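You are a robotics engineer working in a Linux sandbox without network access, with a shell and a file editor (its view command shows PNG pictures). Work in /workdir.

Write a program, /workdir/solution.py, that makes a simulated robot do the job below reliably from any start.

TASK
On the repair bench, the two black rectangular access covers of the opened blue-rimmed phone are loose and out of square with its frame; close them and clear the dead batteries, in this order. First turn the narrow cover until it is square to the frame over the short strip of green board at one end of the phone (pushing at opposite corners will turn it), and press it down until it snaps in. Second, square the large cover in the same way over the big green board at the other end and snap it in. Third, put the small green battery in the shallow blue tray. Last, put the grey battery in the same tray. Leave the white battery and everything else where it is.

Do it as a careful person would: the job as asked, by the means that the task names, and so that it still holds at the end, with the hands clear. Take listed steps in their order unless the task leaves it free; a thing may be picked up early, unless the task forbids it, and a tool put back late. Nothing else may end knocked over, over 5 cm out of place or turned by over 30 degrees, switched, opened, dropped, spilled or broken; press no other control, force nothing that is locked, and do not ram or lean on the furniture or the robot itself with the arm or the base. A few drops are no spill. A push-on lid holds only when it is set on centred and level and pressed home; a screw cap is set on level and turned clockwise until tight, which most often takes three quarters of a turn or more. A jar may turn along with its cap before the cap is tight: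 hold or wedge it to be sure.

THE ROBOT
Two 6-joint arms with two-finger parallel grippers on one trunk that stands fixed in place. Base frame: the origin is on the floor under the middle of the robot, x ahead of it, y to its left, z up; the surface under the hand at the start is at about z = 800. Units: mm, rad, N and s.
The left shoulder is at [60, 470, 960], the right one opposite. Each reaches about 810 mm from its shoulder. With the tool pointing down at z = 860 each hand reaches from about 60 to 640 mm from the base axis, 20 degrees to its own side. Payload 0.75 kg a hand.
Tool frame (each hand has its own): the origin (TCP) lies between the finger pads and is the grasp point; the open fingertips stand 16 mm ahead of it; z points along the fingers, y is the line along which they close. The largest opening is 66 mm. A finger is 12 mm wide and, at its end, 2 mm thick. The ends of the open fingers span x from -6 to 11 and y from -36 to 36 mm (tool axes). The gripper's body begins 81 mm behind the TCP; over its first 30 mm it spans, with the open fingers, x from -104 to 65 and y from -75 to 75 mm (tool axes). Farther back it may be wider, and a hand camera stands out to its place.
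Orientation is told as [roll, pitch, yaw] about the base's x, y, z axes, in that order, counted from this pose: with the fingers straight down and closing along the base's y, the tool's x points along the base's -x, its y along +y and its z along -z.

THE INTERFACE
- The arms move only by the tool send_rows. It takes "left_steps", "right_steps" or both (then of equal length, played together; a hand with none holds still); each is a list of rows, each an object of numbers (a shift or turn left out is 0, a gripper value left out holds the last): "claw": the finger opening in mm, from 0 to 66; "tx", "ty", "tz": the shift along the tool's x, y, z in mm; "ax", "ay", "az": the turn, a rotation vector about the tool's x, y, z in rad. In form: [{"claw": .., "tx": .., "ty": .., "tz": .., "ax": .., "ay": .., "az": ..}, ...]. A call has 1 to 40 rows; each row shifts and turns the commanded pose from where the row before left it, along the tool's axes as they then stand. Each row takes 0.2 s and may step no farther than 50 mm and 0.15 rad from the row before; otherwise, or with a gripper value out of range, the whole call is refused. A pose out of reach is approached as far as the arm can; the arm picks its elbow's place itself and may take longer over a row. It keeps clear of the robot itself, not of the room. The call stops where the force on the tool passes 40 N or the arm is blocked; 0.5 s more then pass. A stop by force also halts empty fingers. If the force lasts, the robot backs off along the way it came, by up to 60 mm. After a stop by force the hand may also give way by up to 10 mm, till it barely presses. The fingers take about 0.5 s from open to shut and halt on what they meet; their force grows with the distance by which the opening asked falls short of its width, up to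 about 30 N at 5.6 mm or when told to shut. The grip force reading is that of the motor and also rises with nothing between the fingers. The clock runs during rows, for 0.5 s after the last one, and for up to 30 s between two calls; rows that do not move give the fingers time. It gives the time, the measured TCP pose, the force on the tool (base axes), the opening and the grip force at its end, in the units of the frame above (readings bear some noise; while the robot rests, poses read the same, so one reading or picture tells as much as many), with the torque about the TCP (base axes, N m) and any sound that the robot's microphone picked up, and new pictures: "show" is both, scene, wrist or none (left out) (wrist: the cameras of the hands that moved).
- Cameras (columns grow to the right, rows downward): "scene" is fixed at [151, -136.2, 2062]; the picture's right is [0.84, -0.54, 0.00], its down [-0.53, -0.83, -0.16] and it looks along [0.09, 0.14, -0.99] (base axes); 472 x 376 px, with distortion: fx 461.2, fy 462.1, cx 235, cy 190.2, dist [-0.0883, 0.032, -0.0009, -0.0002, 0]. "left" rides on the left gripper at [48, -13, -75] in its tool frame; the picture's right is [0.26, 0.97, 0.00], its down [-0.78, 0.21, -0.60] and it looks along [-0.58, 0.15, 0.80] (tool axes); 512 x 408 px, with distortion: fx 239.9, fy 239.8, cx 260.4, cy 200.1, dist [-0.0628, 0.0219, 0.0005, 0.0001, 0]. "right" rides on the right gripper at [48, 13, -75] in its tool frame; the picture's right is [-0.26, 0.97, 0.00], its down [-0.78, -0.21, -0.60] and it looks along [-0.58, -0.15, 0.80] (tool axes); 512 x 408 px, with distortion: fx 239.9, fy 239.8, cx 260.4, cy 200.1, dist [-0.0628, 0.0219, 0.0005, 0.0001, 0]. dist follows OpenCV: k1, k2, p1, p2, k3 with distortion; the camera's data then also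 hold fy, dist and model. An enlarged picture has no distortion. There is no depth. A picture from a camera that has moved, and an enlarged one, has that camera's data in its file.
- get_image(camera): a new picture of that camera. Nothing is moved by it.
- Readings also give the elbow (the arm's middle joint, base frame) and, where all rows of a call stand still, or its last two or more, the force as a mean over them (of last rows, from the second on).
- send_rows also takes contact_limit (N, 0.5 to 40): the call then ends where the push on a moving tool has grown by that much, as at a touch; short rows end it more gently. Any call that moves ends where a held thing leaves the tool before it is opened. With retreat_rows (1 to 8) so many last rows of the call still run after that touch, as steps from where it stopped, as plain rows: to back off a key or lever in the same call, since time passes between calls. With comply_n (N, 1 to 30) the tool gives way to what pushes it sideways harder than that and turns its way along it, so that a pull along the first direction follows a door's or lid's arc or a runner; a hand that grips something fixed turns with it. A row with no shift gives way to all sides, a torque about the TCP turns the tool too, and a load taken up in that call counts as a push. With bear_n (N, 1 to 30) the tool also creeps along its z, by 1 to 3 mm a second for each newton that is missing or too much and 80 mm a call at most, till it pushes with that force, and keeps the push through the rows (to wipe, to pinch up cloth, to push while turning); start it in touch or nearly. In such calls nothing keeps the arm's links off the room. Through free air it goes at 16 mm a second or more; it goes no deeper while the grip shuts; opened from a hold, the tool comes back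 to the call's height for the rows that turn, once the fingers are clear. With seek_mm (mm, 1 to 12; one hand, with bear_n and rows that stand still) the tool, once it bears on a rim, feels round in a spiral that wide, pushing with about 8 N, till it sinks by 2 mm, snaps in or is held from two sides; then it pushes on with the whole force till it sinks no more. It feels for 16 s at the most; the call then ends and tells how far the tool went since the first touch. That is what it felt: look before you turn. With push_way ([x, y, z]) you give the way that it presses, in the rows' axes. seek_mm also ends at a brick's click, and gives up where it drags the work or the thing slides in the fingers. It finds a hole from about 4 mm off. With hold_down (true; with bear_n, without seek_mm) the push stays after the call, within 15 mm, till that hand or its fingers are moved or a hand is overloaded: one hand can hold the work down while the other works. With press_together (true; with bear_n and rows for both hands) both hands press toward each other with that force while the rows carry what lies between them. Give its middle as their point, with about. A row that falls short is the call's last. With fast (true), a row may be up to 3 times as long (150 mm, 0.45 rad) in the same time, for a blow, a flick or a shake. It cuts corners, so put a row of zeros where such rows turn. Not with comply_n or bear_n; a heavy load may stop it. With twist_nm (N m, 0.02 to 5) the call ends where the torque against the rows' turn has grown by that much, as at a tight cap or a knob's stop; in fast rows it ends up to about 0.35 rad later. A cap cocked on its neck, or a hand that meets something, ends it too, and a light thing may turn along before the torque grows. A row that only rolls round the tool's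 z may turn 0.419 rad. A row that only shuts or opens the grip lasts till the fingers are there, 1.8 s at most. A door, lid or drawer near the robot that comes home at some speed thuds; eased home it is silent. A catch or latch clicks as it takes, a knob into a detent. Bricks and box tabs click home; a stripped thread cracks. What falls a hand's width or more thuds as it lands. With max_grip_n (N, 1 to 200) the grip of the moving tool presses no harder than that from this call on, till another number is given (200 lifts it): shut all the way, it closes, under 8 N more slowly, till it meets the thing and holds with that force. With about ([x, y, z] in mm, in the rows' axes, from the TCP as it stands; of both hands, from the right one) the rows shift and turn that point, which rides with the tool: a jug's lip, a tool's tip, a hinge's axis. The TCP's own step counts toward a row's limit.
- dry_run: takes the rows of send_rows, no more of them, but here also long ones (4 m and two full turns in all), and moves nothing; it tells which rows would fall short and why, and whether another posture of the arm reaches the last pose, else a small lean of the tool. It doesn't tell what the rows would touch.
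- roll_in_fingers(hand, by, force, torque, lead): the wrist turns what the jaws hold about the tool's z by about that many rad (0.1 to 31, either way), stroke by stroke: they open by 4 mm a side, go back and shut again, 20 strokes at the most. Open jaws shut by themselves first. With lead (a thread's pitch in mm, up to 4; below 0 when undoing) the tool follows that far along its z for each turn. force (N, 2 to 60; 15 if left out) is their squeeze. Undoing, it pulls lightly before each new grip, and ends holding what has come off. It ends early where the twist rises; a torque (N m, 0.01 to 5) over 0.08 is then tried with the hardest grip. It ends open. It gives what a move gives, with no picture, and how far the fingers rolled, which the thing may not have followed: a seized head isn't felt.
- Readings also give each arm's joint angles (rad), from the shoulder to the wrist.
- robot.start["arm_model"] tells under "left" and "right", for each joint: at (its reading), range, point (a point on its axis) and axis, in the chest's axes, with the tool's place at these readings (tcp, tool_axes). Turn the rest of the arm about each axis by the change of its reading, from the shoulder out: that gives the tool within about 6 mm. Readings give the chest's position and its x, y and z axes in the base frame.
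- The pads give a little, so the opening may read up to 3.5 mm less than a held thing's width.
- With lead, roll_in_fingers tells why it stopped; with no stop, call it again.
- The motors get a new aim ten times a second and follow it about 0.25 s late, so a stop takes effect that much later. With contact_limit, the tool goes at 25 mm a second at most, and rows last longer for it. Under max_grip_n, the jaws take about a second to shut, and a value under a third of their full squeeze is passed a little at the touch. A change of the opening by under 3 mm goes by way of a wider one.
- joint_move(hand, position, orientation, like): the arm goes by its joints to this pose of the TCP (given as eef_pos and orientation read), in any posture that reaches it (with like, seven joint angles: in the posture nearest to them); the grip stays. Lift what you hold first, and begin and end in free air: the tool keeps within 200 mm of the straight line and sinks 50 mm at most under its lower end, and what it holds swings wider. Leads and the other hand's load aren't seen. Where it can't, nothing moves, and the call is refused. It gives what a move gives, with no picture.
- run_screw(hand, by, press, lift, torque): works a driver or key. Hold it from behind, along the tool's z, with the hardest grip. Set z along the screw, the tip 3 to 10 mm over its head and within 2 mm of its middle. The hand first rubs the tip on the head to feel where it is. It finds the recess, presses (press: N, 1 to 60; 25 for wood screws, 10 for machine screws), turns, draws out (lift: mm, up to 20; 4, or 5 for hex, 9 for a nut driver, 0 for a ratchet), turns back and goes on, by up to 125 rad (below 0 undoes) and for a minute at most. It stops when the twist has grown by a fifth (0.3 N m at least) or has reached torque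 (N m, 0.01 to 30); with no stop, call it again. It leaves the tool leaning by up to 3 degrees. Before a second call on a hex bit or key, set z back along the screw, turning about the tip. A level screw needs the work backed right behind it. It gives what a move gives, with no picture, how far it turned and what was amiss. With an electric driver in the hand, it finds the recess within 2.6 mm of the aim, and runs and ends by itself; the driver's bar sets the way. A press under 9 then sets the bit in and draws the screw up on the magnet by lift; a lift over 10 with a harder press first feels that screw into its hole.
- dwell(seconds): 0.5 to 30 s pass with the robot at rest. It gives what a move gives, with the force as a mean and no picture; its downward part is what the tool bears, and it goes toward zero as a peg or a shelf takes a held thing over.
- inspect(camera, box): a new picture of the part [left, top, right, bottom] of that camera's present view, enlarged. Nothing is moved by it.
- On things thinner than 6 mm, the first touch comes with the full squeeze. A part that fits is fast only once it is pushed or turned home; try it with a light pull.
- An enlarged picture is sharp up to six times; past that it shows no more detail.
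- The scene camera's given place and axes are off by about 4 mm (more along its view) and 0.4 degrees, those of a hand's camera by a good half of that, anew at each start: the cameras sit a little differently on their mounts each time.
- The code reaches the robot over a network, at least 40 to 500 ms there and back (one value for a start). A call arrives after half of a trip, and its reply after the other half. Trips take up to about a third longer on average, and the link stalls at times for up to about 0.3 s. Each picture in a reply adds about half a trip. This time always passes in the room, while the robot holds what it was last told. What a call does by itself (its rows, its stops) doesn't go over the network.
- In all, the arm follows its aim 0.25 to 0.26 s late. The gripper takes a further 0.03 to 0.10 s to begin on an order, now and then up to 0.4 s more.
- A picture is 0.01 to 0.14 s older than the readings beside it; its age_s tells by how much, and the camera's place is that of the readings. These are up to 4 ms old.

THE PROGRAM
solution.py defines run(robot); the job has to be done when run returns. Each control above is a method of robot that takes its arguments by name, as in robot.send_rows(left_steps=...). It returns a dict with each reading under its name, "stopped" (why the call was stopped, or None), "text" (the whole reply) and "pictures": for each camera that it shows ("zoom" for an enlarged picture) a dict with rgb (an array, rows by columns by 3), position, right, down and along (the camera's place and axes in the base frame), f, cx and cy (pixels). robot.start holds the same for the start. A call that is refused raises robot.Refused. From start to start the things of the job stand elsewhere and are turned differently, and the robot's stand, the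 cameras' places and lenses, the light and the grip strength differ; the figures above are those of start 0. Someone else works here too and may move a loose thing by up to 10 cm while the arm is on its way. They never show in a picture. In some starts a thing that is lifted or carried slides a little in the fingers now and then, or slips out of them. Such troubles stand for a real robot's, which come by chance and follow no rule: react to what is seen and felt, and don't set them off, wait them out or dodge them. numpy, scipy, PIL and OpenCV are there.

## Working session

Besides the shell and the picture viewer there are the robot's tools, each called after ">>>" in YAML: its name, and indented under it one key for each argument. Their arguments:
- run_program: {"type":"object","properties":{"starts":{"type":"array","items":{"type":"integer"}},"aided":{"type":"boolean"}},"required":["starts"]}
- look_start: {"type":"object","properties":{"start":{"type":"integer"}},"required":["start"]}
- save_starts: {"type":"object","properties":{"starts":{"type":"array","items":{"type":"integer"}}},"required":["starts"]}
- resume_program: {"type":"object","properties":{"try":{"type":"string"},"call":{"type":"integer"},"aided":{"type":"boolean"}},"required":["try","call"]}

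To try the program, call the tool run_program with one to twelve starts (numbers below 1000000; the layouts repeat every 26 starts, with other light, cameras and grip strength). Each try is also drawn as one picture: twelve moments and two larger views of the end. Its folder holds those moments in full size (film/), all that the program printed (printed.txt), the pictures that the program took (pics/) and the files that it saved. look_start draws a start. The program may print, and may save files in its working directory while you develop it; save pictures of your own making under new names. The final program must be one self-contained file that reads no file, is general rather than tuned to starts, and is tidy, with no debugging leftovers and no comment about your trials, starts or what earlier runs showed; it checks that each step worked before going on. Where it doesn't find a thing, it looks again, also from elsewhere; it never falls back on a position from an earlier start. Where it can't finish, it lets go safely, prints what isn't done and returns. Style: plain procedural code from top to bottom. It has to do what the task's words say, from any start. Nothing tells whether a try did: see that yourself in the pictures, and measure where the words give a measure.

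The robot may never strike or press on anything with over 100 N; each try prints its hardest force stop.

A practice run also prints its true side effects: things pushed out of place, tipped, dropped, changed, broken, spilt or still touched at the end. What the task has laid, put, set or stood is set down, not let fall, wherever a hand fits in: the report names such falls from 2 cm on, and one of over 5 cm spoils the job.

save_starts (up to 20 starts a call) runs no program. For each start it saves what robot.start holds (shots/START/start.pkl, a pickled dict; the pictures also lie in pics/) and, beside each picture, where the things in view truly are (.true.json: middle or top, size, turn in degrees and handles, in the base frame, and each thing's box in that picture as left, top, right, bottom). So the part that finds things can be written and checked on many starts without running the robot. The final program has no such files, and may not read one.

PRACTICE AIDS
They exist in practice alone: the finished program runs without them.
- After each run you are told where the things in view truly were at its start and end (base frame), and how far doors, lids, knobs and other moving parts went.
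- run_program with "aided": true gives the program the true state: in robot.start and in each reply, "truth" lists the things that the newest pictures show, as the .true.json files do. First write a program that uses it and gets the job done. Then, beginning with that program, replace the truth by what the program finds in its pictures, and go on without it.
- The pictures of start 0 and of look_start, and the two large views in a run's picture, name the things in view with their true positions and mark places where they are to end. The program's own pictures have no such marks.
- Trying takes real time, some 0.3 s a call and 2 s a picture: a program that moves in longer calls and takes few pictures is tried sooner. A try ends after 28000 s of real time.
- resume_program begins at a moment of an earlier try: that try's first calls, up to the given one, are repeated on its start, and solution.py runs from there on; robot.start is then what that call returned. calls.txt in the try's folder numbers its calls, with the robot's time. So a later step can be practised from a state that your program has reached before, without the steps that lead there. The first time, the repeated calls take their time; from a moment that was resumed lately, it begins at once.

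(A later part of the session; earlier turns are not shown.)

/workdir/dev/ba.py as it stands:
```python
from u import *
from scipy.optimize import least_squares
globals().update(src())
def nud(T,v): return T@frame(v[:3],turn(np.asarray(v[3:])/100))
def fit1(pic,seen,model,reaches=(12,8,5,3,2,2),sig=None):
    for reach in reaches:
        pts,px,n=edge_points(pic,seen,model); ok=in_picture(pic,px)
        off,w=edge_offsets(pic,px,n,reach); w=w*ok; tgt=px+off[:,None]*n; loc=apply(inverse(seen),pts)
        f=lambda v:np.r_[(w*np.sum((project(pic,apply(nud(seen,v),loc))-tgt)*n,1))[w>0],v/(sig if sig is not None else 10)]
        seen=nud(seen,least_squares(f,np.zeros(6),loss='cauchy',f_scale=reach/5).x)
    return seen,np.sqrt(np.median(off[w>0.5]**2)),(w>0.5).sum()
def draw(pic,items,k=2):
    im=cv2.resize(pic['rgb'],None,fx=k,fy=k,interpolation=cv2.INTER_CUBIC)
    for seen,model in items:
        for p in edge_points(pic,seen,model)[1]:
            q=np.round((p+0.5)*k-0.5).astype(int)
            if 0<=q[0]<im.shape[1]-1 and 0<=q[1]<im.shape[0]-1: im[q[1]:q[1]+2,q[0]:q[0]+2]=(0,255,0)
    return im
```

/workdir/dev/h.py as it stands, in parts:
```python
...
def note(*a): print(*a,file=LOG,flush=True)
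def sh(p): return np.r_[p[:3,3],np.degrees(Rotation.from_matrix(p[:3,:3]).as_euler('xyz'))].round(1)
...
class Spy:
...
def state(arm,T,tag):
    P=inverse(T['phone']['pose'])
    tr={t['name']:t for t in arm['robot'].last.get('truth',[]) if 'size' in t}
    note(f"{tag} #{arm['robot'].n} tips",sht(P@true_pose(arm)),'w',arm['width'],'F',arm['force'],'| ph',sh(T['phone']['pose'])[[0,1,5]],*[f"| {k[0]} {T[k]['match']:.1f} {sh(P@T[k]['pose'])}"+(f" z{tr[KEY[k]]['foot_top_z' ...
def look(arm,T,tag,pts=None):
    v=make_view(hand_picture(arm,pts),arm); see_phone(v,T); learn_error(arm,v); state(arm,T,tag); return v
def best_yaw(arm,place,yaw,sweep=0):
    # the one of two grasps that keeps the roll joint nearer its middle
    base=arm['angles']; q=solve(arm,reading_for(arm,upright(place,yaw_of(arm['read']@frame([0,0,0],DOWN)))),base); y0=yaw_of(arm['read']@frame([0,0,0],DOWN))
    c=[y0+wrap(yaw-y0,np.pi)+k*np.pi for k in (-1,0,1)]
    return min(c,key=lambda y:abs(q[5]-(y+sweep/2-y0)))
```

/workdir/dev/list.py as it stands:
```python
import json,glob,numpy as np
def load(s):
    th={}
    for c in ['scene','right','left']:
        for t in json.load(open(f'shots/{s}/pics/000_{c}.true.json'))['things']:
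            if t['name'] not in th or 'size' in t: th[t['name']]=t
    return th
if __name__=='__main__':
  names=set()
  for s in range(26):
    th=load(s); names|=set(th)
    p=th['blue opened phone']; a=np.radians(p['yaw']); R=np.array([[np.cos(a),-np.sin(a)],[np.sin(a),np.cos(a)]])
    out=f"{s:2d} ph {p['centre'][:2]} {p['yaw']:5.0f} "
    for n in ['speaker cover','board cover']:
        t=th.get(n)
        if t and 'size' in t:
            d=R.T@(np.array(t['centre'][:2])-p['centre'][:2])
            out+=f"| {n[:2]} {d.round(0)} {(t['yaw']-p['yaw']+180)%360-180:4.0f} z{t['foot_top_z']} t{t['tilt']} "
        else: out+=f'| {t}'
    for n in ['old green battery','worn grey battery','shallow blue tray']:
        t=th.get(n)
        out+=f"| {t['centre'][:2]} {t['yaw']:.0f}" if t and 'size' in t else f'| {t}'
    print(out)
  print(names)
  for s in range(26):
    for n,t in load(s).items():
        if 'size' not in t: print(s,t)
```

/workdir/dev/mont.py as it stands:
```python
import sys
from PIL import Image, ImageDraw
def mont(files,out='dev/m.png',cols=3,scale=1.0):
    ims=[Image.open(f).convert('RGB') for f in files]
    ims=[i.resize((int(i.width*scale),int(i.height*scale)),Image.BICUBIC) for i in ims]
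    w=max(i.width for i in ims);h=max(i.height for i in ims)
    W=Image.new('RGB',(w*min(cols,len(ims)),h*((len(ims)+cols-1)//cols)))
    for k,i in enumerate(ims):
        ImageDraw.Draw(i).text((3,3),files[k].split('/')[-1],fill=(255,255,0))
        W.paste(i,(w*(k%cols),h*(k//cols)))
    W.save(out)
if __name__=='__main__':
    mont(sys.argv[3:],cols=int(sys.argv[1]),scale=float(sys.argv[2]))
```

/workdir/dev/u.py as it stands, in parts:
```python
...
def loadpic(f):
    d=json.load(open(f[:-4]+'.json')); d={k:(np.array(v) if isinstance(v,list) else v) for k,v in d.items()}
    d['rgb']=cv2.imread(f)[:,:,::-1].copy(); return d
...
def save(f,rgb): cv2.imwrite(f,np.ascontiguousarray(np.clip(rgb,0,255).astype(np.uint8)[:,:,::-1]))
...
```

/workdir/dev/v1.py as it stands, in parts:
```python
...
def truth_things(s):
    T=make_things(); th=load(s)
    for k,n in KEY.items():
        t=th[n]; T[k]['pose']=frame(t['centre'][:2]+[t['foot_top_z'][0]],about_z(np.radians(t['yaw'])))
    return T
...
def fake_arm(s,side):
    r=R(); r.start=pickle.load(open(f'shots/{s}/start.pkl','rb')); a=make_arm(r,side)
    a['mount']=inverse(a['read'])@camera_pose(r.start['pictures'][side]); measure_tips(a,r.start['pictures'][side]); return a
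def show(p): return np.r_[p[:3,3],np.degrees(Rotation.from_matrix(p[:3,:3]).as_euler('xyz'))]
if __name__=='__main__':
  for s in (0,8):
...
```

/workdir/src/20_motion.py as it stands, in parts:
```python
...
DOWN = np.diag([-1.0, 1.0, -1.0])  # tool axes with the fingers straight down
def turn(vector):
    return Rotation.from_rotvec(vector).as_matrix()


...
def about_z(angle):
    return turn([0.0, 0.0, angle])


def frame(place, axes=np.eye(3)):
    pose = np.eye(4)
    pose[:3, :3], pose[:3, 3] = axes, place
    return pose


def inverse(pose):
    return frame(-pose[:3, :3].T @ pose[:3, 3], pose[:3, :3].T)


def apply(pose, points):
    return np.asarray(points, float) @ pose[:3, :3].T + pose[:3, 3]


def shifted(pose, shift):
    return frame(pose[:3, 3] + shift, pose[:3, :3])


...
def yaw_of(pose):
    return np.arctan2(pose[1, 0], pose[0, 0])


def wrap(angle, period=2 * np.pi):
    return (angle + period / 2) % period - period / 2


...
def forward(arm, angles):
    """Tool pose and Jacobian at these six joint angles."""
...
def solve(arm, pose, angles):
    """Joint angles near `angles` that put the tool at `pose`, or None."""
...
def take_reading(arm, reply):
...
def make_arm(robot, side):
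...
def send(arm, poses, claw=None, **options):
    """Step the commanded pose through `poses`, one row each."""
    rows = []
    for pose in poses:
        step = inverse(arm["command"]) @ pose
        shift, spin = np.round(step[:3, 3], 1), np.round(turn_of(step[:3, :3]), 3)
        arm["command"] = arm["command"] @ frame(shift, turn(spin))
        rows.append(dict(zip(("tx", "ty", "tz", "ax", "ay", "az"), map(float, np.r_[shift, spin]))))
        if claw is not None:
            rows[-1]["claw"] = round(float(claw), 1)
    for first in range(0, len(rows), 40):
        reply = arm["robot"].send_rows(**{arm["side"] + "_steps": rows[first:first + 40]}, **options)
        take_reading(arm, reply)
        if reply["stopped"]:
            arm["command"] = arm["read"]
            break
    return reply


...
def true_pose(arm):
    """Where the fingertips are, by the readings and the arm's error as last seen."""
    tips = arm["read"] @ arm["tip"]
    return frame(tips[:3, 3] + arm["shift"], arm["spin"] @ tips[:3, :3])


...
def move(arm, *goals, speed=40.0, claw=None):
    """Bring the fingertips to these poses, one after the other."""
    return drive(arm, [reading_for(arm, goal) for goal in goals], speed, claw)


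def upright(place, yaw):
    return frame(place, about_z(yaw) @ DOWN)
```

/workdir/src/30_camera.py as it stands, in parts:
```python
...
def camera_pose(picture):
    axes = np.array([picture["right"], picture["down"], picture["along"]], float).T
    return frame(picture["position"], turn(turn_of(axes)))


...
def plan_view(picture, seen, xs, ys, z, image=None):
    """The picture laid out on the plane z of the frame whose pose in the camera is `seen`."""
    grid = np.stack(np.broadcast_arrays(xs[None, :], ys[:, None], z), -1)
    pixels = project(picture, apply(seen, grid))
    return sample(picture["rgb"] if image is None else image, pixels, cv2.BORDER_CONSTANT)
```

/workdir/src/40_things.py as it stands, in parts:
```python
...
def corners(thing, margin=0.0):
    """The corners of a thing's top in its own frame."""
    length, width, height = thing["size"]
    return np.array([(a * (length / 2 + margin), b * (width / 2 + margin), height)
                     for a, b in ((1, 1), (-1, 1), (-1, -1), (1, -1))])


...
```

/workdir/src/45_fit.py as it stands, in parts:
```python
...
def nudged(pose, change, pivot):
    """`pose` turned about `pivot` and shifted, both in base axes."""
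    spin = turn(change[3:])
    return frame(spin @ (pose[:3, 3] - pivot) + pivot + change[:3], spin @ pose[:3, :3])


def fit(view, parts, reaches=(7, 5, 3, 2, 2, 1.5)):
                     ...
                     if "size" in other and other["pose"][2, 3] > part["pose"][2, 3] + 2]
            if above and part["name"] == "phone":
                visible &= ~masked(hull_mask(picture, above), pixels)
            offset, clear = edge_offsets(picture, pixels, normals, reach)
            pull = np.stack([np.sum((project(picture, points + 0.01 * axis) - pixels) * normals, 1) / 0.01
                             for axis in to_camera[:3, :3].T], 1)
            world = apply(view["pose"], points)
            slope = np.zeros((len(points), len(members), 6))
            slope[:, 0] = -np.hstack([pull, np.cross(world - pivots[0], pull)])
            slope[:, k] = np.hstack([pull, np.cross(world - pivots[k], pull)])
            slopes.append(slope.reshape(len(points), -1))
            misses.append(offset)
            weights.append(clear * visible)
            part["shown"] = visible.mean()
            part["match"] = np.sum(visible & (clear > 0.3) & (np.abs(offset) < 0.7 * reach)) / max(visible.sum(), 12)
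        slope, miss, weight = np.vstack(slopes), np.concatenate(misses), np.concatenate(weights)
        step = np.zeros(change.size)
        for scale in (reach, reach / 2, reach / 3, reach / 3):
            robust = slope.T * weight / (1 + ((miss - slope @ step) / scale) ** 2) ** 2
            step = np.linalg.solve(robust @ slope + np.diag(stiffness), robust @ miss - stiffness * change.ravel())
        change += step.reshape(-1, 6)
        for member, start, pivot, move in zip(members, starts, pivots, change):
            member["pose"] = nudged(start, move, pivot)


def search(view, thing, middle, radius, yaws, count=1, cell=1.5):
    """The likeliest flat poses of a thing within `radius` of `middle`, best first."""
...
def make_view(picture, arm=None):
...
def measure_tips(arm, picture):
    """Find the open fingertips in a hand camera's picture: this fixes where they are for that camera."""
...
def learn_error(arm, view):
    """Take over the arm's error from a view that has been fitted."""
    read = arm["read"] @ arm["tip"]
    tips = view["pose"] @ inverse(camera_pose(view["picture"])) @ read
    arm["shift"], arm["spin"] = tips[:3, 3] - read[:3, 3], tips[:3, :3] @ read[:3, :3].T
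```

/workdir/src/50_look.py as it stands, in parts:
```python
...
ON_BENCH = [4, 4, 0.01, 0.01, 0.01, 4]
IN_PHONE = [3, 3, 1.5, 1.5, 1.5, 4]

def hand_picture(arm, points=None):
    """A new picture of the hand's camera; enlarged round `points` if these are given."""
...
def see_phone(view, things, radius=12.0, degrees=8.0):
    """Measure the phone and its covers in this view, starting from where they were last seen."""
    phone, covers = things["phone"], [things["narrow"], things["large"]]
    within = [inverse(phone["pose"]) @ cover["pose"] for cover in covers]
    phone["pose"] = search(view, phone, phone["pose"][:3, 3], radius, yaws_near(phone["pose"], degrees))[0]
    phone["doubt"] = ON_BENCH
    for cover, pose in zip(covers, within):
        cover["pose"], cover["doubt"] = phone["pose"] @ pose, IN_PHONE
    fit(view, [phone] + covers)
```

>>> run_program:
  starts: [0]
  aided: true

```text
start 0: the program ran to its end; ended at 31 s after 30 calls; force stops 0; side effects: blue phone was pushed out of place; picture: runs/013_start0/film.png
truly, at the start (base frame, mm): blue opened phone middle [371.0, -143.0, 804.0], turned -90.0 degrees; old green battery middle [284.0, -15.0, 802.0], turned -110.0 degrees; shallow blue tray middle [463.0, 74.0, 806.0], turned -174.0 degrees; worn grey battery middle [320.0, 174.0, 802.0], turned -10.0 degrees; speaker cover middle [322.0, -144.0, 806.0], turned -124.0 degrees; board cover middle [425.0, -159.0, 809.0], turned -24.0 degrees; board brush middle [620.0, 255.0, 807.0], turned -90.0 degrees; blue back cover middle [645.0, 0.0, 805.0], turned -93.0 degrees
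truly, at the end (base frame, mm): blue opened phone middle [368.0, -115.0, 804.0], turned -56.0 degrees; old green battery middle [284.0, -15.0, 802.0], turned -110.0 degrees; shallow blue tray middle [463.0, 74.0, 806.0], turned -174.0 degrees; worn grey battery middle [320.0, 174.0, 802.0], turned -10.0 degrees; speaker cover middle [329.0, -142.0, 808.0], turned -89.0 degrees; board cover middle [422.0, -99.0, 809.0], turned 9.0 degrees; long tweezers middle [639.0, -203.0, 807.0], turned -88.0 degrees; brass precision screwdriver middle [635.0, -179.0, 809.0], turned -94.0 degrees; new white battery middle [600.0, -320.0, 806.0], turned -90.0 degrees; work board middle [665.0, -150.0, 802.0], turned -90.0 degrees; blue back cover middle [645.0, 0.0, 805.0], turned -93.0 degrees; full glue tube middle [648.0, -255.0, 812.0], turned -90.0 degrees; board brush middle [620.0, 255.0, 807.0], turned -90.0 degrees; replacement display middle [640.0, -415.0, 801.0], turned -90.0 degrees; orange opening pick middle [749.0, -207.0, 804.0], turned -70.0 degrees; rubber band middle [760.0, -155.0, 805.0]
```

```bash
cd /workdir; dev/last | tail -n +6; python3 dev/mont.py 3 1 $(ls runs/013_start0/pics/*.png | sed -n '10p;12p;13p;15p;16p;18p')
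```

```text
down #8 tips [-3 -45.7 2.7 0.1 -0.6 145.6] w 28.3 F [1.9 2.9 5.6] | ph [373.1 -140.9 -88.2] | n 1.0 [1.4 -49.3 5.3 0.5 -0.5 -34.9] z804 t0
shut #10 tips [-4 -47.4 2.6 0.4 -0.8 145.7] w 20.2 F [-4.1 -6.5 5.7] | ph [374.3 -141.8 -88.3] | n 1.0 [1.2 -50.2 5.2 0.6 -0.4 -34 ] z804 t0
turn #12 tips [-3.8 -47.1 2.2 0.1 -0.8 146.9] w 19.7 F [-9.5 -13.4 3.3] | ph [373.9 -135.3 -81.3] | n 1.0 [1.4 -50.1 5 0.6 -0.4 -33.1] z804 t0
turn #14 tips [-3.8 -47.1 2.1 0.4 -0.9 146.5] w 19.7 F [-8.7 -10.8 1.6] | ph [372.8 -127.8 -72.5] | n 1.0 [1.5 -50 4.9 0.7 -0.4 -33.2] z804 t0
turn #16 tips [-3.7 -46.9 2 1.5 -1 146.6] w 19.7 F [-6.5 -5.5 2.2] | ph [369.7 -120.5 -63.6] | n 1.0 [1.6 -49.8 4.7 0.3 -0.4 -33.5] z804 t1
turn #18 tips [-3.9 -46.9 1.9 2.1 -1.2 146.8] w 19.7 F [-1.7 -3.4 4.1] | ph [367.8 -113.7 -55.1] | n 1.0 [1.7 -49.8 4.5 0.2 -0.3 -33.2] z804 t1
lift #20 tips [-3.6 -46.6 3.5 1.3 -1.7 146.1] w 19.7 F [3.1 3.2 -9.8] | ph [368.5 -112.6 -54.2] | n 1.0 [1.7 -49.6 5.9 0.3 0.5 -34 ] z808 t1
lift #22 tips [-3.4 -45.9 9.8 1.7 -2.1 146.3] w 19.7 F [-0.4 -1.3 -9.3] | ph [368 -112.4 -54.4] | n 0.3 [6.2 -50.9 6.2 0.3 0.5 -34.5] z813 t1
lift #24 tips [-2.8 -46.2 15.6 1.4 -2.3 146.4] w 19.7 F [-0.5 -0.4 -10.2] | ph [368 -112 -54.5] | n 0.1 [6.3 -53.4 6.2 0.3 0.6 -40 ] z819 t1
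back #27 tips [-3.6 -45.4 4 1.8 -2.4 146.3] w 19.7 F [2.4 2.6 5.9] | ph [368.2 -112.5 -54.5] | n 0.1 [7.9 -54 6.2 0.3 0.5 -44.9] z807 t1
off #30 tips [-2.5 -43.8 27 2 -2.2 146.3] w 28.3 F [-0.5 -0.4 -8.5] | ph [367.2 -111.5 -54.4] | n 0.2 [9 -55.5 6.1 0.3 0.5 -42.9] z803 t9
```

View /workdir/dev/m.png

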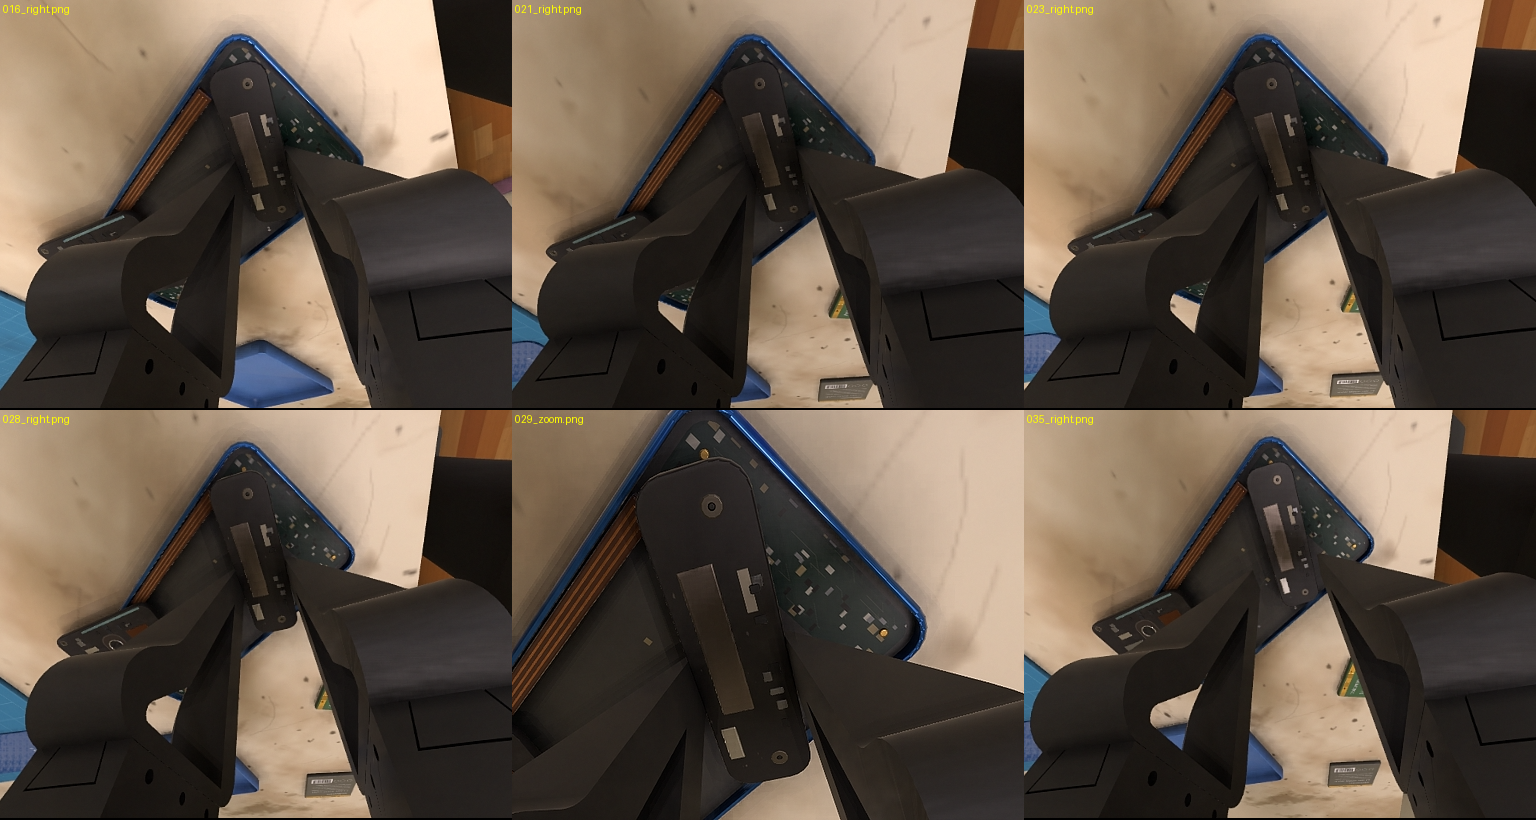

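```bash
cd /workdir; cat > dev/v2.py <<'E'
from v1 import *
ims=[]
for s,f,xs,ys in [(0,'runs/013_start0/pics/029_zoom.png',(-40,40),(-82,-40)),(0,'runs/009_start0/pics/007_zoom.png',(-40,40),(-82,-40)),(0,'runs/009_start0/pics/025_zoom.png',(-40,40),(12,82)),(0,'runs/009_start0/pics/028_zoom.png',(-40,40),(12,82))]:
    a=fake_arm(s,'right'); p=loadpic(f); T=truth_things(s); a['read']=camera_pose(p)@inverse(a['mount'])
    if '013' in f: T['phone']['pose']=frame([368,-112,800],about_z(np.radians(-54.5))); a['width']=20
    v=make_view(p,a); see_phone(v,T)
    X=np.arange(xs[0],xs[1],0.1); Y=np.arange(ys[1],ys[0],-0.1)
    im=plan_view(p,inverse(v['pose'])@T['phone']['pose'],X,Y,3.5 if ys[0]<0 else 4.0)
    im=(255*(im/255.)**0.6).astype(np.uint8)
    for x in range(-40,40,10): cv2.putText(im,str(x),(int((x-xs[0])*10),10),0,0.35,(255,255,0)); im[10:20,int((x-xs[0])*10)]=255
    for y in range(-80,81,10):
        if ys[0]<y<ys[1]: r=int((ys[1]-y)*10); im[r,:12]=255; cv2.putText(im,str(y),(14,r+4),0,0.35,(255,255,0))
    ims.append(im); print(inverse(T['phone']['pose'])@v['pose'][:,3])
save('dev/m.png',np.vstack([np.hstack(ims[:2]),np.hstack(ims[2:])]))
E
python3 dev/v2.py
```

```text
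[ 36.63 -79.71 107.35   1.  ]
[-12.89 -36.94 141.82   1.  ]
[  5.81  26.25 124.1    1.  ]
[-14.04  39.3  136.58   1.  ]
```

View /workdir/dev/m.png

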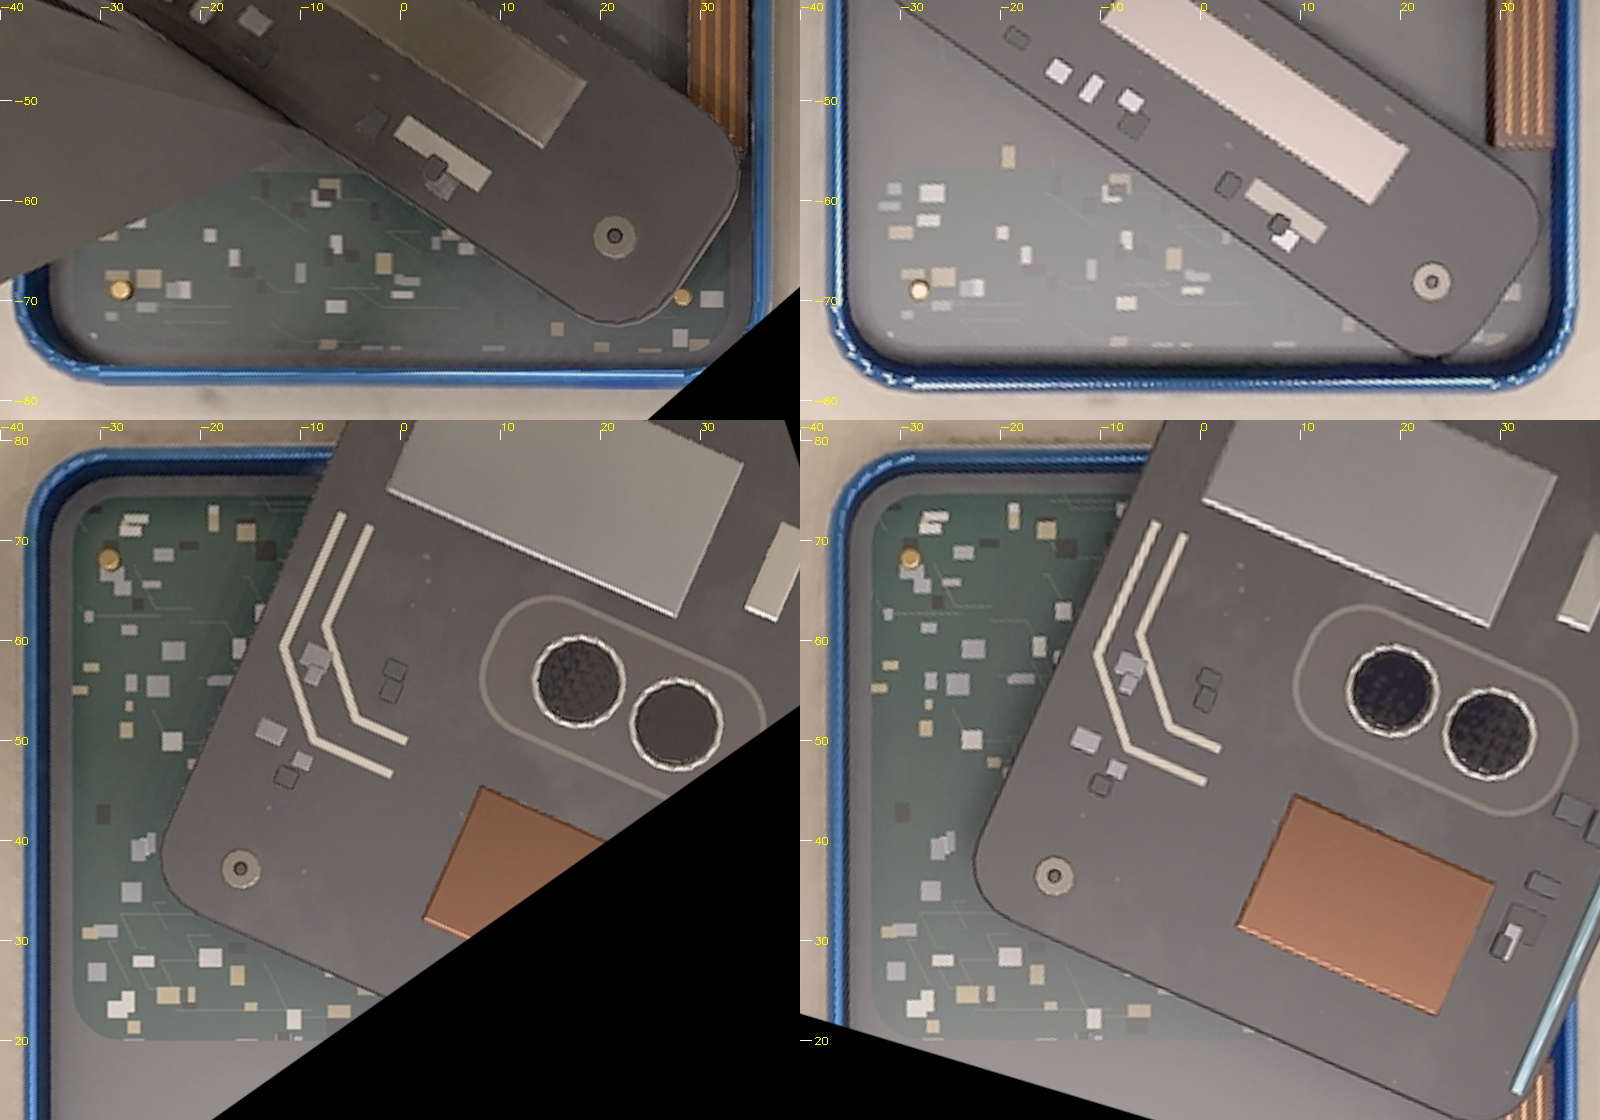

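```bash
cd /workdir; python3 - <<'E'
s=open('src/45_fit.py').read()
s=s.replace('''            slope[:, 0] = -np.hstack([pull, np.cross(world - pivots[0], pull)])
''','''            if not part.get("held"):
                slope[:, 0] = -np.hstack([pull, np.cross(world - pivots[0], pull)])
''')
s=s.replace('''            member["pose"] = nudged(start, move, pivot)
''','''            member["pose"] = nudged(start, move, pivot)
            if member.get("held"):
                member["pose"] = view["pose"] @ inverse(starts[0]) @ member["pose"]
''')
open('src/45_fit.py','w').write(s)
s=open('src/50_look.py').read()
s=s.replace('''        cover["pose"], cover["doubt"] = phone["pose"] @ pose, IN_PHONE
''','''        if not cover.get("held"):
            cover["pose"] = phone["pose"] @ pose
''').replace("IN_PHONE = [3, 3, 1.5, 1.5, 1.5, 4]","LYING = [3, 3, 0.01, 0.01, 0.01, 4]\nIN_HAND = [1, 1, 0.05, 0.5, 0.5, 1]\nLOOSE = [3, 3, 1.5, 2, 2, 4]")
open('src/50_look.py','w').write(s)
s=open('src/20_motion.py').read()
s+='''def trim(arm, point, shift, twist=0.0):
    """Shift `point` sideways by a little and turn the tool about it, with the wrist's joints alone."""
    pose, jacobian = forward(arm, arm["angles"])
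    lever = point - arm["shift"] - pose[:3, 3]
    slopes = np.vstack([(jacobian[:3] + np.cross(jacobian[3:].T, lever).T)[:2], jacobian[5]])
    change = np.r_[0, 0, 0, np.linalg.solve(slopes[:, 3:], [shift[0], shift[1], twist])]
    now = solve(arm, arm["command"], arm["angles"])
    lag = np.where(change > 0, arm["lag_up"], arm["lag_down"])
    goal = np.where(np.abs(change) > 0.0006, arm["angles"] + change + lag, now)
    return send(arm, [forward(arm, now + (goal - now) * k / 3)[0] for k in (1, 2, 3)])


'''
open('src/20_motion.py','w').write(s)
s=open('dev/h.py').read()
s=s.replace('''    v=make_view(hand_picture(arm,pts),arm); see_phone(v,T); learn_error(arm,v); state(arm,T,tag); return v
''','''    v=make_view(hand_picture(arm,pts),arm)
    for k in ('narrow','large'):
        c=T[k]
        if c.get('held'): c['pose']=true_pose(arm)@c['in_hand']
        c.setdefault('doubt',LYING)
    see_phone(v,T); learn_error(arm,v)
    for k in ('narrow','large'):
        c=T[k]
        if c.get('held'): c['in_hand']=inverse(true_pose(arm))@c['pose']
    state(arm,T,tag); return v
def hold(arm,c): c['held']=True; c['in_hand']=inverse(true_pose(arm))@c['pose']; c['doubt']=IN_HAND
def let(c): c['held']=False; c['doubt']=LOOSE
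''')
open('dev/h.py','w').write(s)
E
cat > dev/p3.py <<'E'
def run(robot):
    robot=Spy(robot); T=truth_things(robot.start); T['watch']=['narrow']
    arm=make_arm(robot,'right'); note('tips',measure_tips(arm,arm['lens']),sh(arm['tip']))
    c=T['narrow']; ph=T['phone']
    top=apply(c['pose'],[0,0,3.7]); yaw=best_yaw(arm,top,yaw_of(c['pose']),0.6)
    move(arm,upright(top+[0,0,50],yaw),speed=120); note(arm['angles'])
    look(arm,T,'high')
    yaw+=wrap(yaw_of(c['pose'])-yaw,np.pi); top=apply(c['pose'],[0,0,3.7])
    move(arm,upright(top+[0,0,15],yaw),claw=28)
    look(arm,T,'low')
    yaw+=wrap(yaw_of(c['pose'])-yaw,np.pi); top=apply(c['pose'],[0,0,3.7])
    move(arm,upright(top+[0,0,4],yaw),speed=15)
    look(arm,T,'near')
    move(arm,upright(np.r_[top[:2],804.8],yaw),speed=10)
    look(arm,T,'down')
    send(arm,[arm['command']]*5,claw=0,max_grip_n=15)
    look(arm,T,'shut'); hold(arm,c)
    move(arm,shifted(true_pose(arm),[0,0,12]),speed=20)
    look(arm,T,'lift')
    seat=frame([0,-66,4])
    def goal(h): return shifted(ph['pose']@seat,[0,0,h])@inverse(c['in_hand'])
    move(arm,goal(14),speed=40); look(arm,T,'over')
    move(arm,goal(8),speed=10); look(arm,T,'over')
    move(arm,goal(4.5),speed=8); look(arm,T,'over')
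    def servo():
        for k in range(4):
            s=ph['pose']@seat; d=(s-c['pose'])[:3,3]; tw=wrap(yaw_of(s)-yaw_of(c['pose']))
            if np.hypot(*d[:2])<0.25 and abs(tw)<0.005: break
            trim(arm,c['pose'][:3,3],d,tw); look(arm,T,'trim')
    servo()
    for k in range(3):
        send(arm,[shifted(arm['command'],[0,0,-0.5*j]) for j in (1,2,3)]); look(arm,T,'sink')
        if k==0: servo()
    look(arm,T,'zoom',apply(c['pose'],corners(c,10)))
    send(arm,[arm['command']]*3,claw=25); let(c); look(arm,T,'open')
    move(arm,shifted(true_pose(arm),[0,0,12]),speed=25); look(arm,T,'off')
    look(arm,T,'zoom',apply(c['pose'],corners(c,10)))
    top=apply(c['pose'],[0,0,3.7]); yaw=yaw_of(true_pose(arm)@frame([0,0,0],DOWN))
    move(arm,upright(top+[0,0,3],yaw),speed=15,claw=6); look(arm,T,'near')
    for k in range(5):
        send(arm,[shifted(arm['command'],[0,0,-1.3*j]) for j in (1,2,3)])
        look(arm,T,'press')
    move(arm,shifted(true_pose(arm),[0,0,15]),speed=25,claw=40); look(arm,T,'off')
    look(arm,T,'zoom',apply(c['pose'],corners(c,10)))
E
dev/mk dev/p3.py
```

```text
(no output)
```

>>> run_program:
  starts: [0]
  aided: true

```text
start 0: the program ran to its end; ended at 57 s after 61 calls; force stops 0; side effects: blue phone speaker cover tipped; picture: runs/014_start0/film.png
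truly, at the start (base frame, mm): blue opened phone middle [371.0, -143.0, 804.0], turned -90.0 degrees; old green battery middle [284.0, -15.0, 802.0], turned -110.0 degrees; shallow blue tray middle [463.0, 74.0, 806.0], turned -174.0 degrees; worn grey battery middle [320.0, 174.0, 802.0], turned -10.0 degrees; speaker cover middle [322.0, -144.0, 806.0], turned -124.0 degrees; board cover middle [425.0, -159.0, 809.0], turned -24.0 degrees; board brush middle [620.0, 255.0, 807.0], turned -90.0 degrees; blue back cover middle [645.0, 0.0, 805.0], turned -93.0 degrees
truly, at the end (base frame, mm): blue opened phone middle [364.0, -145.0, 804.0], turned -89.0 degrees; old green battery middle [284.0, -15.0, 802.0], turned -110.0 degrees; shallow blue tray middle [463.0, 74.0, 806.0], turned -174.0 degrees; worn grey battery middle [320.0, 174.0, 802.0], turned -10.0 degrees; speaker cover middle [290.0, -140.0, 813.0], turned -88.0 degrees; board cover middle [418.0, -160.0, 809.0], turned -23.0 degrees; long tweezers middle [639.0, -203.0, 807.0], turned -88.0 degrees; brass precision screwdriver middle [635.0, -179.0, 809.0], turned -94.0 degrees; new white battery middle [600.0, -320.0, 806.0], turned -90.0 degrees; work board middle [665.0, -150.0, 802.0], turned -90.0 degrees; blue back cover middle [645.0, 0.0, 805.0], turned -93.0 degrees; full glue tube middle [648.0, -255.0, 812.0], turned -90.0 degrees; board brush middle [620.0, 255.0, 807.0], turned -90.0 degrees; replacement display middle [640.0, -415.0, 801.0], turned -90.0 degrees; orange opening pick middle [749.0, -207.0, 804.0], turned -70.0 degrees
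```

```bash
cd /workdir; dev/last | tail -n +5; python3 dev/mont.py 3 1 $(ls runs/014_start0/pics/*zoom.png)
```

```text
near #6 tips [-0.3 -48.4 11.3 -0.1 -0.3 145.9] w 27.9 F [3.8 2.9 5.3] | ph [373.2 -140.7 -88.3] | n 1.0 [0.8 -49 4 -0 0 -34.7] z804 t0
down #8 tips [0.8 -49.2 2.7 0.2 -0.2 145 ] w 27.9 F [-4.3 -5.1 3.1] | ph [372.9 -141.1 -88.2] | n 1.0 [1 -49.1 4 -0 0 -34.7] z804 t0
shut #10 tips [0.9 -49.4 1.7 0.4 -0.5 145 ] w 20.0 F [-1 -2.3 4 ] | ph [372.8 -141.2 -88.2] | n 1.0 [1.3 -49.3 4 -0 0 -35.1] z804 t0
lift #12 tips [0.3 -48.4 15.5 0.4 -0.1 145.2] w 20.0 F [-0.7 -1.6 -10.1] | ph [373.1 -140.1 -88.4] | n 1.0 [0.4 -48.3 17.8 0.1 -0.3 -34.8] z817 t0
over #14 tips [0.1 -64 17.1 0.6 -0.7 179.6] w 20.0 F [6.1 8.6 -6.6] | ph [371.5 -139.5 -88.1] | n 1.0 [0.3 -63.6 19.4 -0.1 0.4 -0.3] z819 t1
over #16 tips [-1 -66.3 11.8 0.5 -0.6 179.8] w 20.0 F [1.2 0.2 5.3] | ph [371.5 -139.7 -88.1] | n 1.0 [-0.5 -65.8 14.1 0 0.2 -0.2] z813 t0
over #18 tips [-1.9 -66.2 6.6 0.5 -0.6 179.8] w 20.0 F [0.6 2 6.6] | ph [371.8 -140.1 -88.1] | n 1.0 [-1 -65.6 8.9 0 0.2 -0.1] z808 t0
trim #20 tips [-1.4 -66.2 6.3 0.6 -0.5 -180 ] w 20.0 F [6.9 8.6 8.1] | ph [371.7 -139.8 -88.1] | n 1.0 [-1 -65.6 8.6 -0.1 0.1 0.1] z808 t0
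trim #22 tips [-1.4 -66.2 6.3 0.6 -0.5 -179.9] w 20.0 F [2.1 3.8 5.9] | ph [371.6 -139.9 -88.1] | n 1.0 [-1 -65.6 8.7 -0 0.1 0.1] z808 t0
trim #24 tips [-1.5 -66.3 6.4 0.6 -0.4 -180 ] w 20.0 F [0.9 4.2 4 ] | ph [371.6 -139.9 -88 ] | n 1.0 [-1 -65.6 8.7 -0 -0 0 ] z808 t0
trim #26 tips [-1.3 -66.1 6.2 0.6 -0.4 -180 ] w 20.0 F [1.5 4.4 3.6] | ph [371.4 -140 -88 ] | n 1.0 [-1 -65.6 8.6 0 -0 -0 ] z808 t0
sink #28 tips [-1.3 -66.1 6.5 0.6 -0.2 180 ] w 20.0 F [5 6.7 9.6] | ph [371.4 -140.1 -88 ] | n 1.0 [-1 -65.6 8.8 -0 -0.2 -0.1] z808 t0
trim #30 tips [-1.5 -66.2 6.4 0.8 -0.3 179.9] w 20.0 F [-0.2 -0.7 4 ] | ph [370.7 -141 -87.9] | n 1.0 [-1 -65.6 8.7 -0.1 -0.1 -0.2] z808 t1
trim #32 tips [-1.7 -66.1 5.9 0.8 -0.4 180 ] w 20.0 F [4.1 5.6 6.5] | ph [370.7 -141.3 -87.8] | n 1.0 [-1.1 -65.6 8.3 -0.1 0 0 ] z808 t1
trim #34 tips [-1.7 -66.1 5.8 0.7 -0.4 180 ] w 20.0 F [3.3 3.7 8.1] | ph [370.4 -141.5 -87.8] | n 1.0 [-1.2 -65.6 8.1 -0 0.1 -0 ] z808 t1
trim #36 tips [-1.7 -66.1 6 0.8 -0.2 180 ] w 20.0 F [-0.4 0.2 6.3] | ph [370.3 -141.7 -87.8] | n 1.0 [-1.2 -65.6 8.3 -0.1 -0.1 -0 ] z808 t1
sink #38 tips [-1.3 -65.9 6.2 0.8 -0.3 179.9] w 20.0 F [1 2 8.8] | ph [370.3 -141.6 -87.7] | n 1.0 [-1 -65.6 8.5 -0 0 -0.1] z808 t1
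sink #40 tips [-1.3 -66 6.3 0.8 -0.2 180 ] w 20.0 F [-1.9 -3.3 9.3] | ph [370.3 -141.6 -87.8] | n 1.0 [-0.9 -65.6 8.6 -0.1 -0.2 -0 ] z808 t1
zoom #41 tips [0.2 -67.9 7 0.9 -0.2 -178.5] w 20.0 F [-1.9 -3.3 9.3] | ph [372.2 -141.9 -89.3] | n 0.9 [0.3 -67.7 9.3 -0.1 -0.2 1.5] z808 t1
open #43 tips [-1.3 -65.3 6.7 0.9 -0.2 179.9] w 24.7 F [-1.8 -2.8 -0.6] | ph [369.7 -141.4 -87.7] | n 0.9 [-0.4 -65.8 8.7 0.4 0.2 0.2] z805 t5
off #45 tips [-3 -64.6 20.9 0.3 -0.6 -179.8] w 24.7 F [-0.9 -1.6 -9.8] | ph [369.6 -141.6 -88 ] | n 1.0 [-0.6 -65.7 8.4 0.8 0.4 0.5] z805 t5
zoom #46 tips [-2.8 -65.9 20.4 0.5 -0.8 179.8] w 24.7 F [-0.9 -1.6 -9.8] | ph [371 -140.8 -87.6] | n 0.9 [-0.6 -67 8.3 1.9 0.4 0.1] z805 t5
near #48 tips [-2 -65.1 16.6 -0.5 0 179.9] w 12.5 F [0.8 1.5 5.8] | ph [369.8 -141.3 -87.7] | n 0.4 [-0.8 -67.9 8.4 1.9 0.6 -5.3] z805 t5
press #50 tips [-1.8 -63.2 11.1 -0.4 0.2 -180 ] w 6.8 F [1.7 2.9 5 ] | ph [367.1 -141.7 -87.8] | n 0.1 [0 -68.3 8.5 1.9 0.6 -5.8] z805 t5
press #52 tips [-1.9 -63.3 7.2 -0.5 0.4 -179.9] w 6.8 F [3 2.4 8.4] | ph [366.8 -142 -87.9] | n 0.2 [2.1 -67.8 8.7 1.9 0.6 -6.3] z806 t2
press #54 tips [-2.3 -61.9 6.4 -0.6 0.6 -179.9] w 6.8 F [-0.5 -4 13.6] | ph [365.7 -141.9 -87.9] | n 0.2 [5.2 -66.3 8.7 1.8 0.7 -7.8] z805 t2
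press #56 tips [-3 -60.9 6.3 -0.7 0.6 180 ] w 6.9 F [-3.3 -4.7 17.5] | ph [365.9 -141.5 -87.8] | n 0.2 [8.5 -66.2 8.8 1.8 0.7 -9.1] z805 t2
press #58 tips [-4.9 -59.7 5.9 -1.1 0.1 -180 ] w 6.9 F [-0.5 1 25.9] | ph [365.8 -141.5 -87.8] | n 0.2 [9.2 -65.5 8.9 1.8 0.7 -9.4] z805 t2
off #60 tips [-8.6 -56 25.4 -1.2 -0.6 -179.9] w 39.8 F [-1 -0.9 -9.5] | ph [364.5 -142.1 -87.7] | n 0.3 [10.8 -66.6 8.7 1.8 0.7 -10.6] z803 t90
zoom #61 tips [-8 -58.2 24.1 -1.2 -2.2 179.7] w 39.8 F [-1 -0.9 -9.5] | ph [366.7 -141.1 -87.3] | n 0.2 [11 -68.9 9.5 1.9 1.3 -9.7] z803 t90
```

View /workdir/dev/m.png

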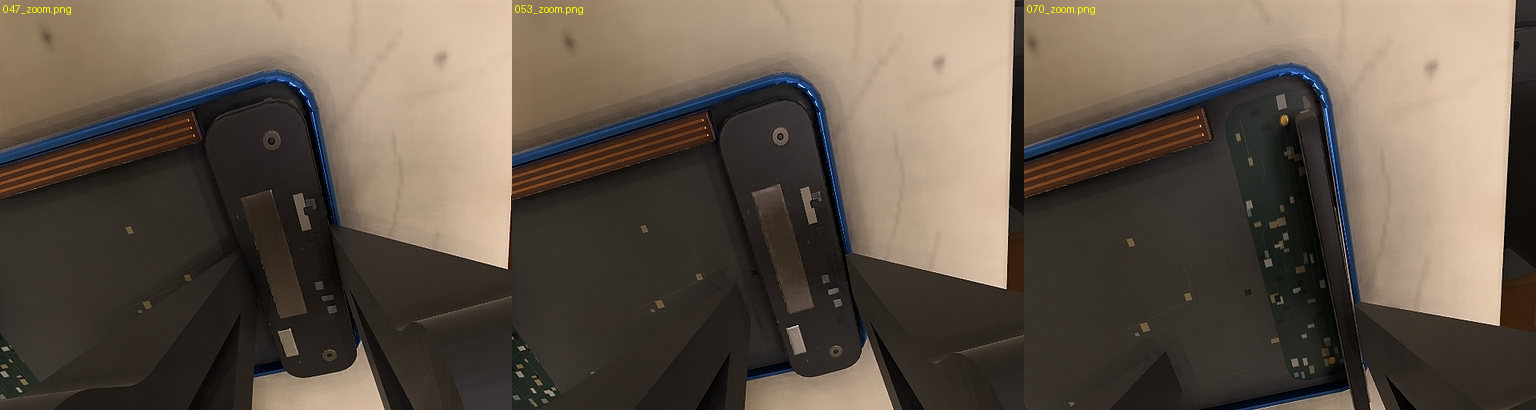

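```bash
cd /workdir; cat > dev/r1.py <<'E'
from v1 import *
def replay(run,s,side='right'):
    a=fake_arm(s,side); out=[]
    for n,(name,k,rep) in enumerate(pickle.load(open(f'{run}/rec.pkl','rb')),1):
        if name=='send_rows' and side+'_steps' in k:
            cs=[]
            q=solve(a,a['command'],a['angles'])
            for r in k[side+'_steps']:
                a['command']=a['command']@frame([r['tx'],r['ty'],r['tz']],turn([r['ax'],r['ay'],r['az']])); q=solve(a,a['command'],q); cs.append(q)
            take_reading(a,rep); J=forward(a,a['angles'])[1]
            tau=J.T@np.r_[a['force']/1000,np.array(rep[side+'_moment'])]
            out.append(dict(n=n,t=rep['time_s'],cs=np.array(cs),q=a['angles'].copy(),tau=tau,J=J,p=a['read'][:3,3].copy()))
            if rep['stopped']: a['command']=a['read']
    return out
if __name__=='__main__':
    o=replay(sys.argv[1],int(sys.argv[2]))
    for a,b in zip(o[:-1],o[1:]):
        print(b['n'],len(b['cs']),'dc',((b['cs'][-1]-a['cs'][-1])*1000).round(1),'dq',((b['q']-a['q'])*1000).round(1),'lag',((b['cs'][-1]-b['q'])*1000).round(1))
    L=np.array([b['cs'][-1]-b['q'] for b in o]); Tq=np.array([b['tau'] for b in o])
    for j in range(6): print(j,np.polyfit(L[:,j],Tq[:,j],1),np.corrcoef(L[:,j],Tq[:,j])[0,1].round(2))
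    print(o[-1]['J'][:3].round(0))
E
python3 dev/r1.py runs/014_start0 0 | sed 's/  */ /g; s/\. / /g; s/\.\]/]/g; s/\[ /[/g'
```

```text
3 5 dc [7.3 79.7 14.7 -19.8 -80.8 -9.3] dq [4 82.7 10 -17.1 -81.1 -12.5] lag [3.3 15.1 7 -6.1 -1.4 2.1]
5 4 dc [4.5 24 4.6 -9.8 -20.1 18.7] dq [6 27.6 0.1 -8.6 -19.3 9.3] lag [1.7 11.5 11.5 -7.3 -2.3 11.6]
7 4 dc [-5.1 14.2 0.7 7.8 -11.4 0.7] dq [-3 17.4 3.8 6.2 -10.6 6.6] lag [-0.4 8.3 8.4 -5.7 -3.2 5.7]
9 5 dc [-0 -0 0 -0 -0 0] dq [-1 0.4 1.9 2.4 -2.1 -2.4] lag [0.6 7.9 6.6 -8.1 -1.1 8.1]
11 4 dc [0.2 -59.5 -26.9 -0.1 38.1 -0.3] dq [2 -19.6 -19.2 -3.1 38.6 3.3] lag [-1.1 -32 -1.1 -5.1 -1.6 4.4]
13 8 dc [35.1 -24.6 54.8 8.3 -18.5 -586.1] dq [30.2 -32.9 48 6.3 -19.7 -579 ] lag [3.7 -23.7 5.7 -3.1 -0.4 -2.7]
15 5 dc [6.6 48.2 7.8 -9.2 -17.1 15.8] dq [8.9 9.9 6.2 -7.6 -14.6 10.6] lag [1.4 14.6 7.3 -4.6 -2.9 2.5]
17 4 dc [0.3 9 3.3 -3.7 -11.9 -1.3] dq [0.4 12.9 -0.2 -0.9 -11.8 1.1] lag [1.3 10.7 10.8 -7.4 -3 0.1]
19 3 dc [0.3 0 -0.1 -1.1 9.4 -3 ] dq [-0.1 0.7 -0 0.1 0.6 -4.2] lag [1.8 10 10.7 -8.6 5.8 1.2]
21 3 dc [-0.2 0.2 -0.3 1 0.7 8.2] dq [0.1 -0.4 0.7 -0.1 -0.3 -1.9] lag [1.5 10.5 9.8 -7.5 6.9 11.3]
23 3 dc [0.2 -0.2 0.3 -1 -0.7 -1.2] dq [0.1 -0.4 0.6 -0 -0.3 0.1] lag [1.7 10.7 9.4 -8.5 6.4 10 ]
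25 3 dc [0 0 0 -0 -0 -1] dq [-0.4 -0.4 1.2 -0 -0.8 -0.4] lag [2.1 11.2 8.2 -8.5 7.2 9.4]
27 3 dc [0.1 3.1 0.9 -0.1 -4 0.2] dq [-0.1 -0.2 0.4 -0 -0.2 -0.1] lag [2.3 14.5 8.8 -8.6 3.3 9.8]
29 3 dc [-0.1 -0.2 0.4 0.5 2.7 -0.4] dq [-0 -0.5 1 0.7 3.7 -0.4] lag [2.2 14.8 8.1 -8.8 2.2 9.7]
31 3 dc [0 -0 0 0.7 4.2 -14.4] dq [-0.1 -0 0.5 -0.1 -0.5 -2.1] lag [2.3 14.8 7.7 -8 6.9 -2.6]
33 3 dc [-0.3 -0 0.1 -0 -0 10.7] dq [0.7 0.1 -0.1 -1.5 1.6 0.6] lag [1.2 14.7 7.9 -6.5 5.3 7.4]
35 3 dc [0.1 0.2 -0.3 -2.2 2.5 1.5] dq [-0.5 -0.2 0.4 1 0.4 -1 ] lag [1.8 15.1 7.1 -9.7 7.4 9.9]
37 3 dc [0.1 3.1 0.9 -0.1 -4 0.2] dq [-0.6 -0.7 0.8 -0 -0.1 -0.6] lag [2.5 18.9 7.3 -9.7 3.5 10.7]
39 3 dc [0.1 3.1 0.9 -0.1 -4 0.2] dq [0.2 1.2 -2 -0.5 3 0.5] lag [2.4 20.8 10.1 -9.3 -3.5 10.4]
42 3 dc [-0 0 -0 -0 0 0] dq [-0.6 -0.9 0.6 1.5 -1.3 -1.6] lag [3 21.7 9.5 -10.8 -2.2 11.9]
44 4 dc [-0.2 -72.3 -30.1 0.8 36.1 -1.1] dq [4.4 -27.9 -11.7 -5.7 31.8 7 ] lag [-1.6 -22.7 -8.9 -4.3 2.1 3.9]
47 3 dc [11.5 43.2 24.7 -20.8 -14.5 21.2] dq [8.1 6.5 3.3 -20.8 -5 20.1] lag [1.8 14 12.4 -4.3 -7.3 4.9]
49 3 dc [-0.1 7.8 2.8 -0.4 -10.6 0.6] dq [0.7 5.6 9.5 0 -17.2 1.2] lag [1.1 16.3 5.8 -4.7 -0.7 4.3]
51 3 dc [-0.1 7.9 2.6 -0.4 -10.5 0.6] dq [0.1 5.3 5.4 1.1 -12.3 -0.2] lag [0.9 18.9 3 -6.2 1 5 ]
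53 3 dc [-0.1 8 2.5 -0.4 -10.5 0.6] dq [1.3 0.4 0.5 -3.3 -4.1 3.3] lag [-0.5 26.5 5 -3.3 -5.4 2.3]
55 3 dc [-0.1 8.1 2.3 -0.4 -10.4 0.6] dq [-1.3 0.3 0.1 1.4 -7.1 -2 ] lag [0.7 34.3 7.1 -5.1 -8.7 4.9]
57 3 dc [-0.1 8.2 2.1 -0.4 -10.4 0.6] dq [-0.2 0.6 0.1 1.6 -10.9 -0.9] lag [0.8 42 9.1 -7.1 -8.1 6.4]
59 4 dc [0 -96.1 -32.5 7.3 50.8 -11.5] dq [0.1 -25.6 -23.5 1.3 42.5 -6.2] lag [0.7 -28.5 0.2 -1.1 0.2 1.2]
0 [57.71 -0.08] 0.22
1 [-155.68 -0.65] -0.88
2 [-304.99 0.27] -0.58
3 [-14.64 -0.08] -0.29
4 [-135.86 -0.28] -0.7
5 [-0.87 0.01] -0.13
[[-335 -70 -217 -135 -112 0]
 [249 -97 -303 92 -165 0]
 [0 -417 -245 -6 0 0]]
```

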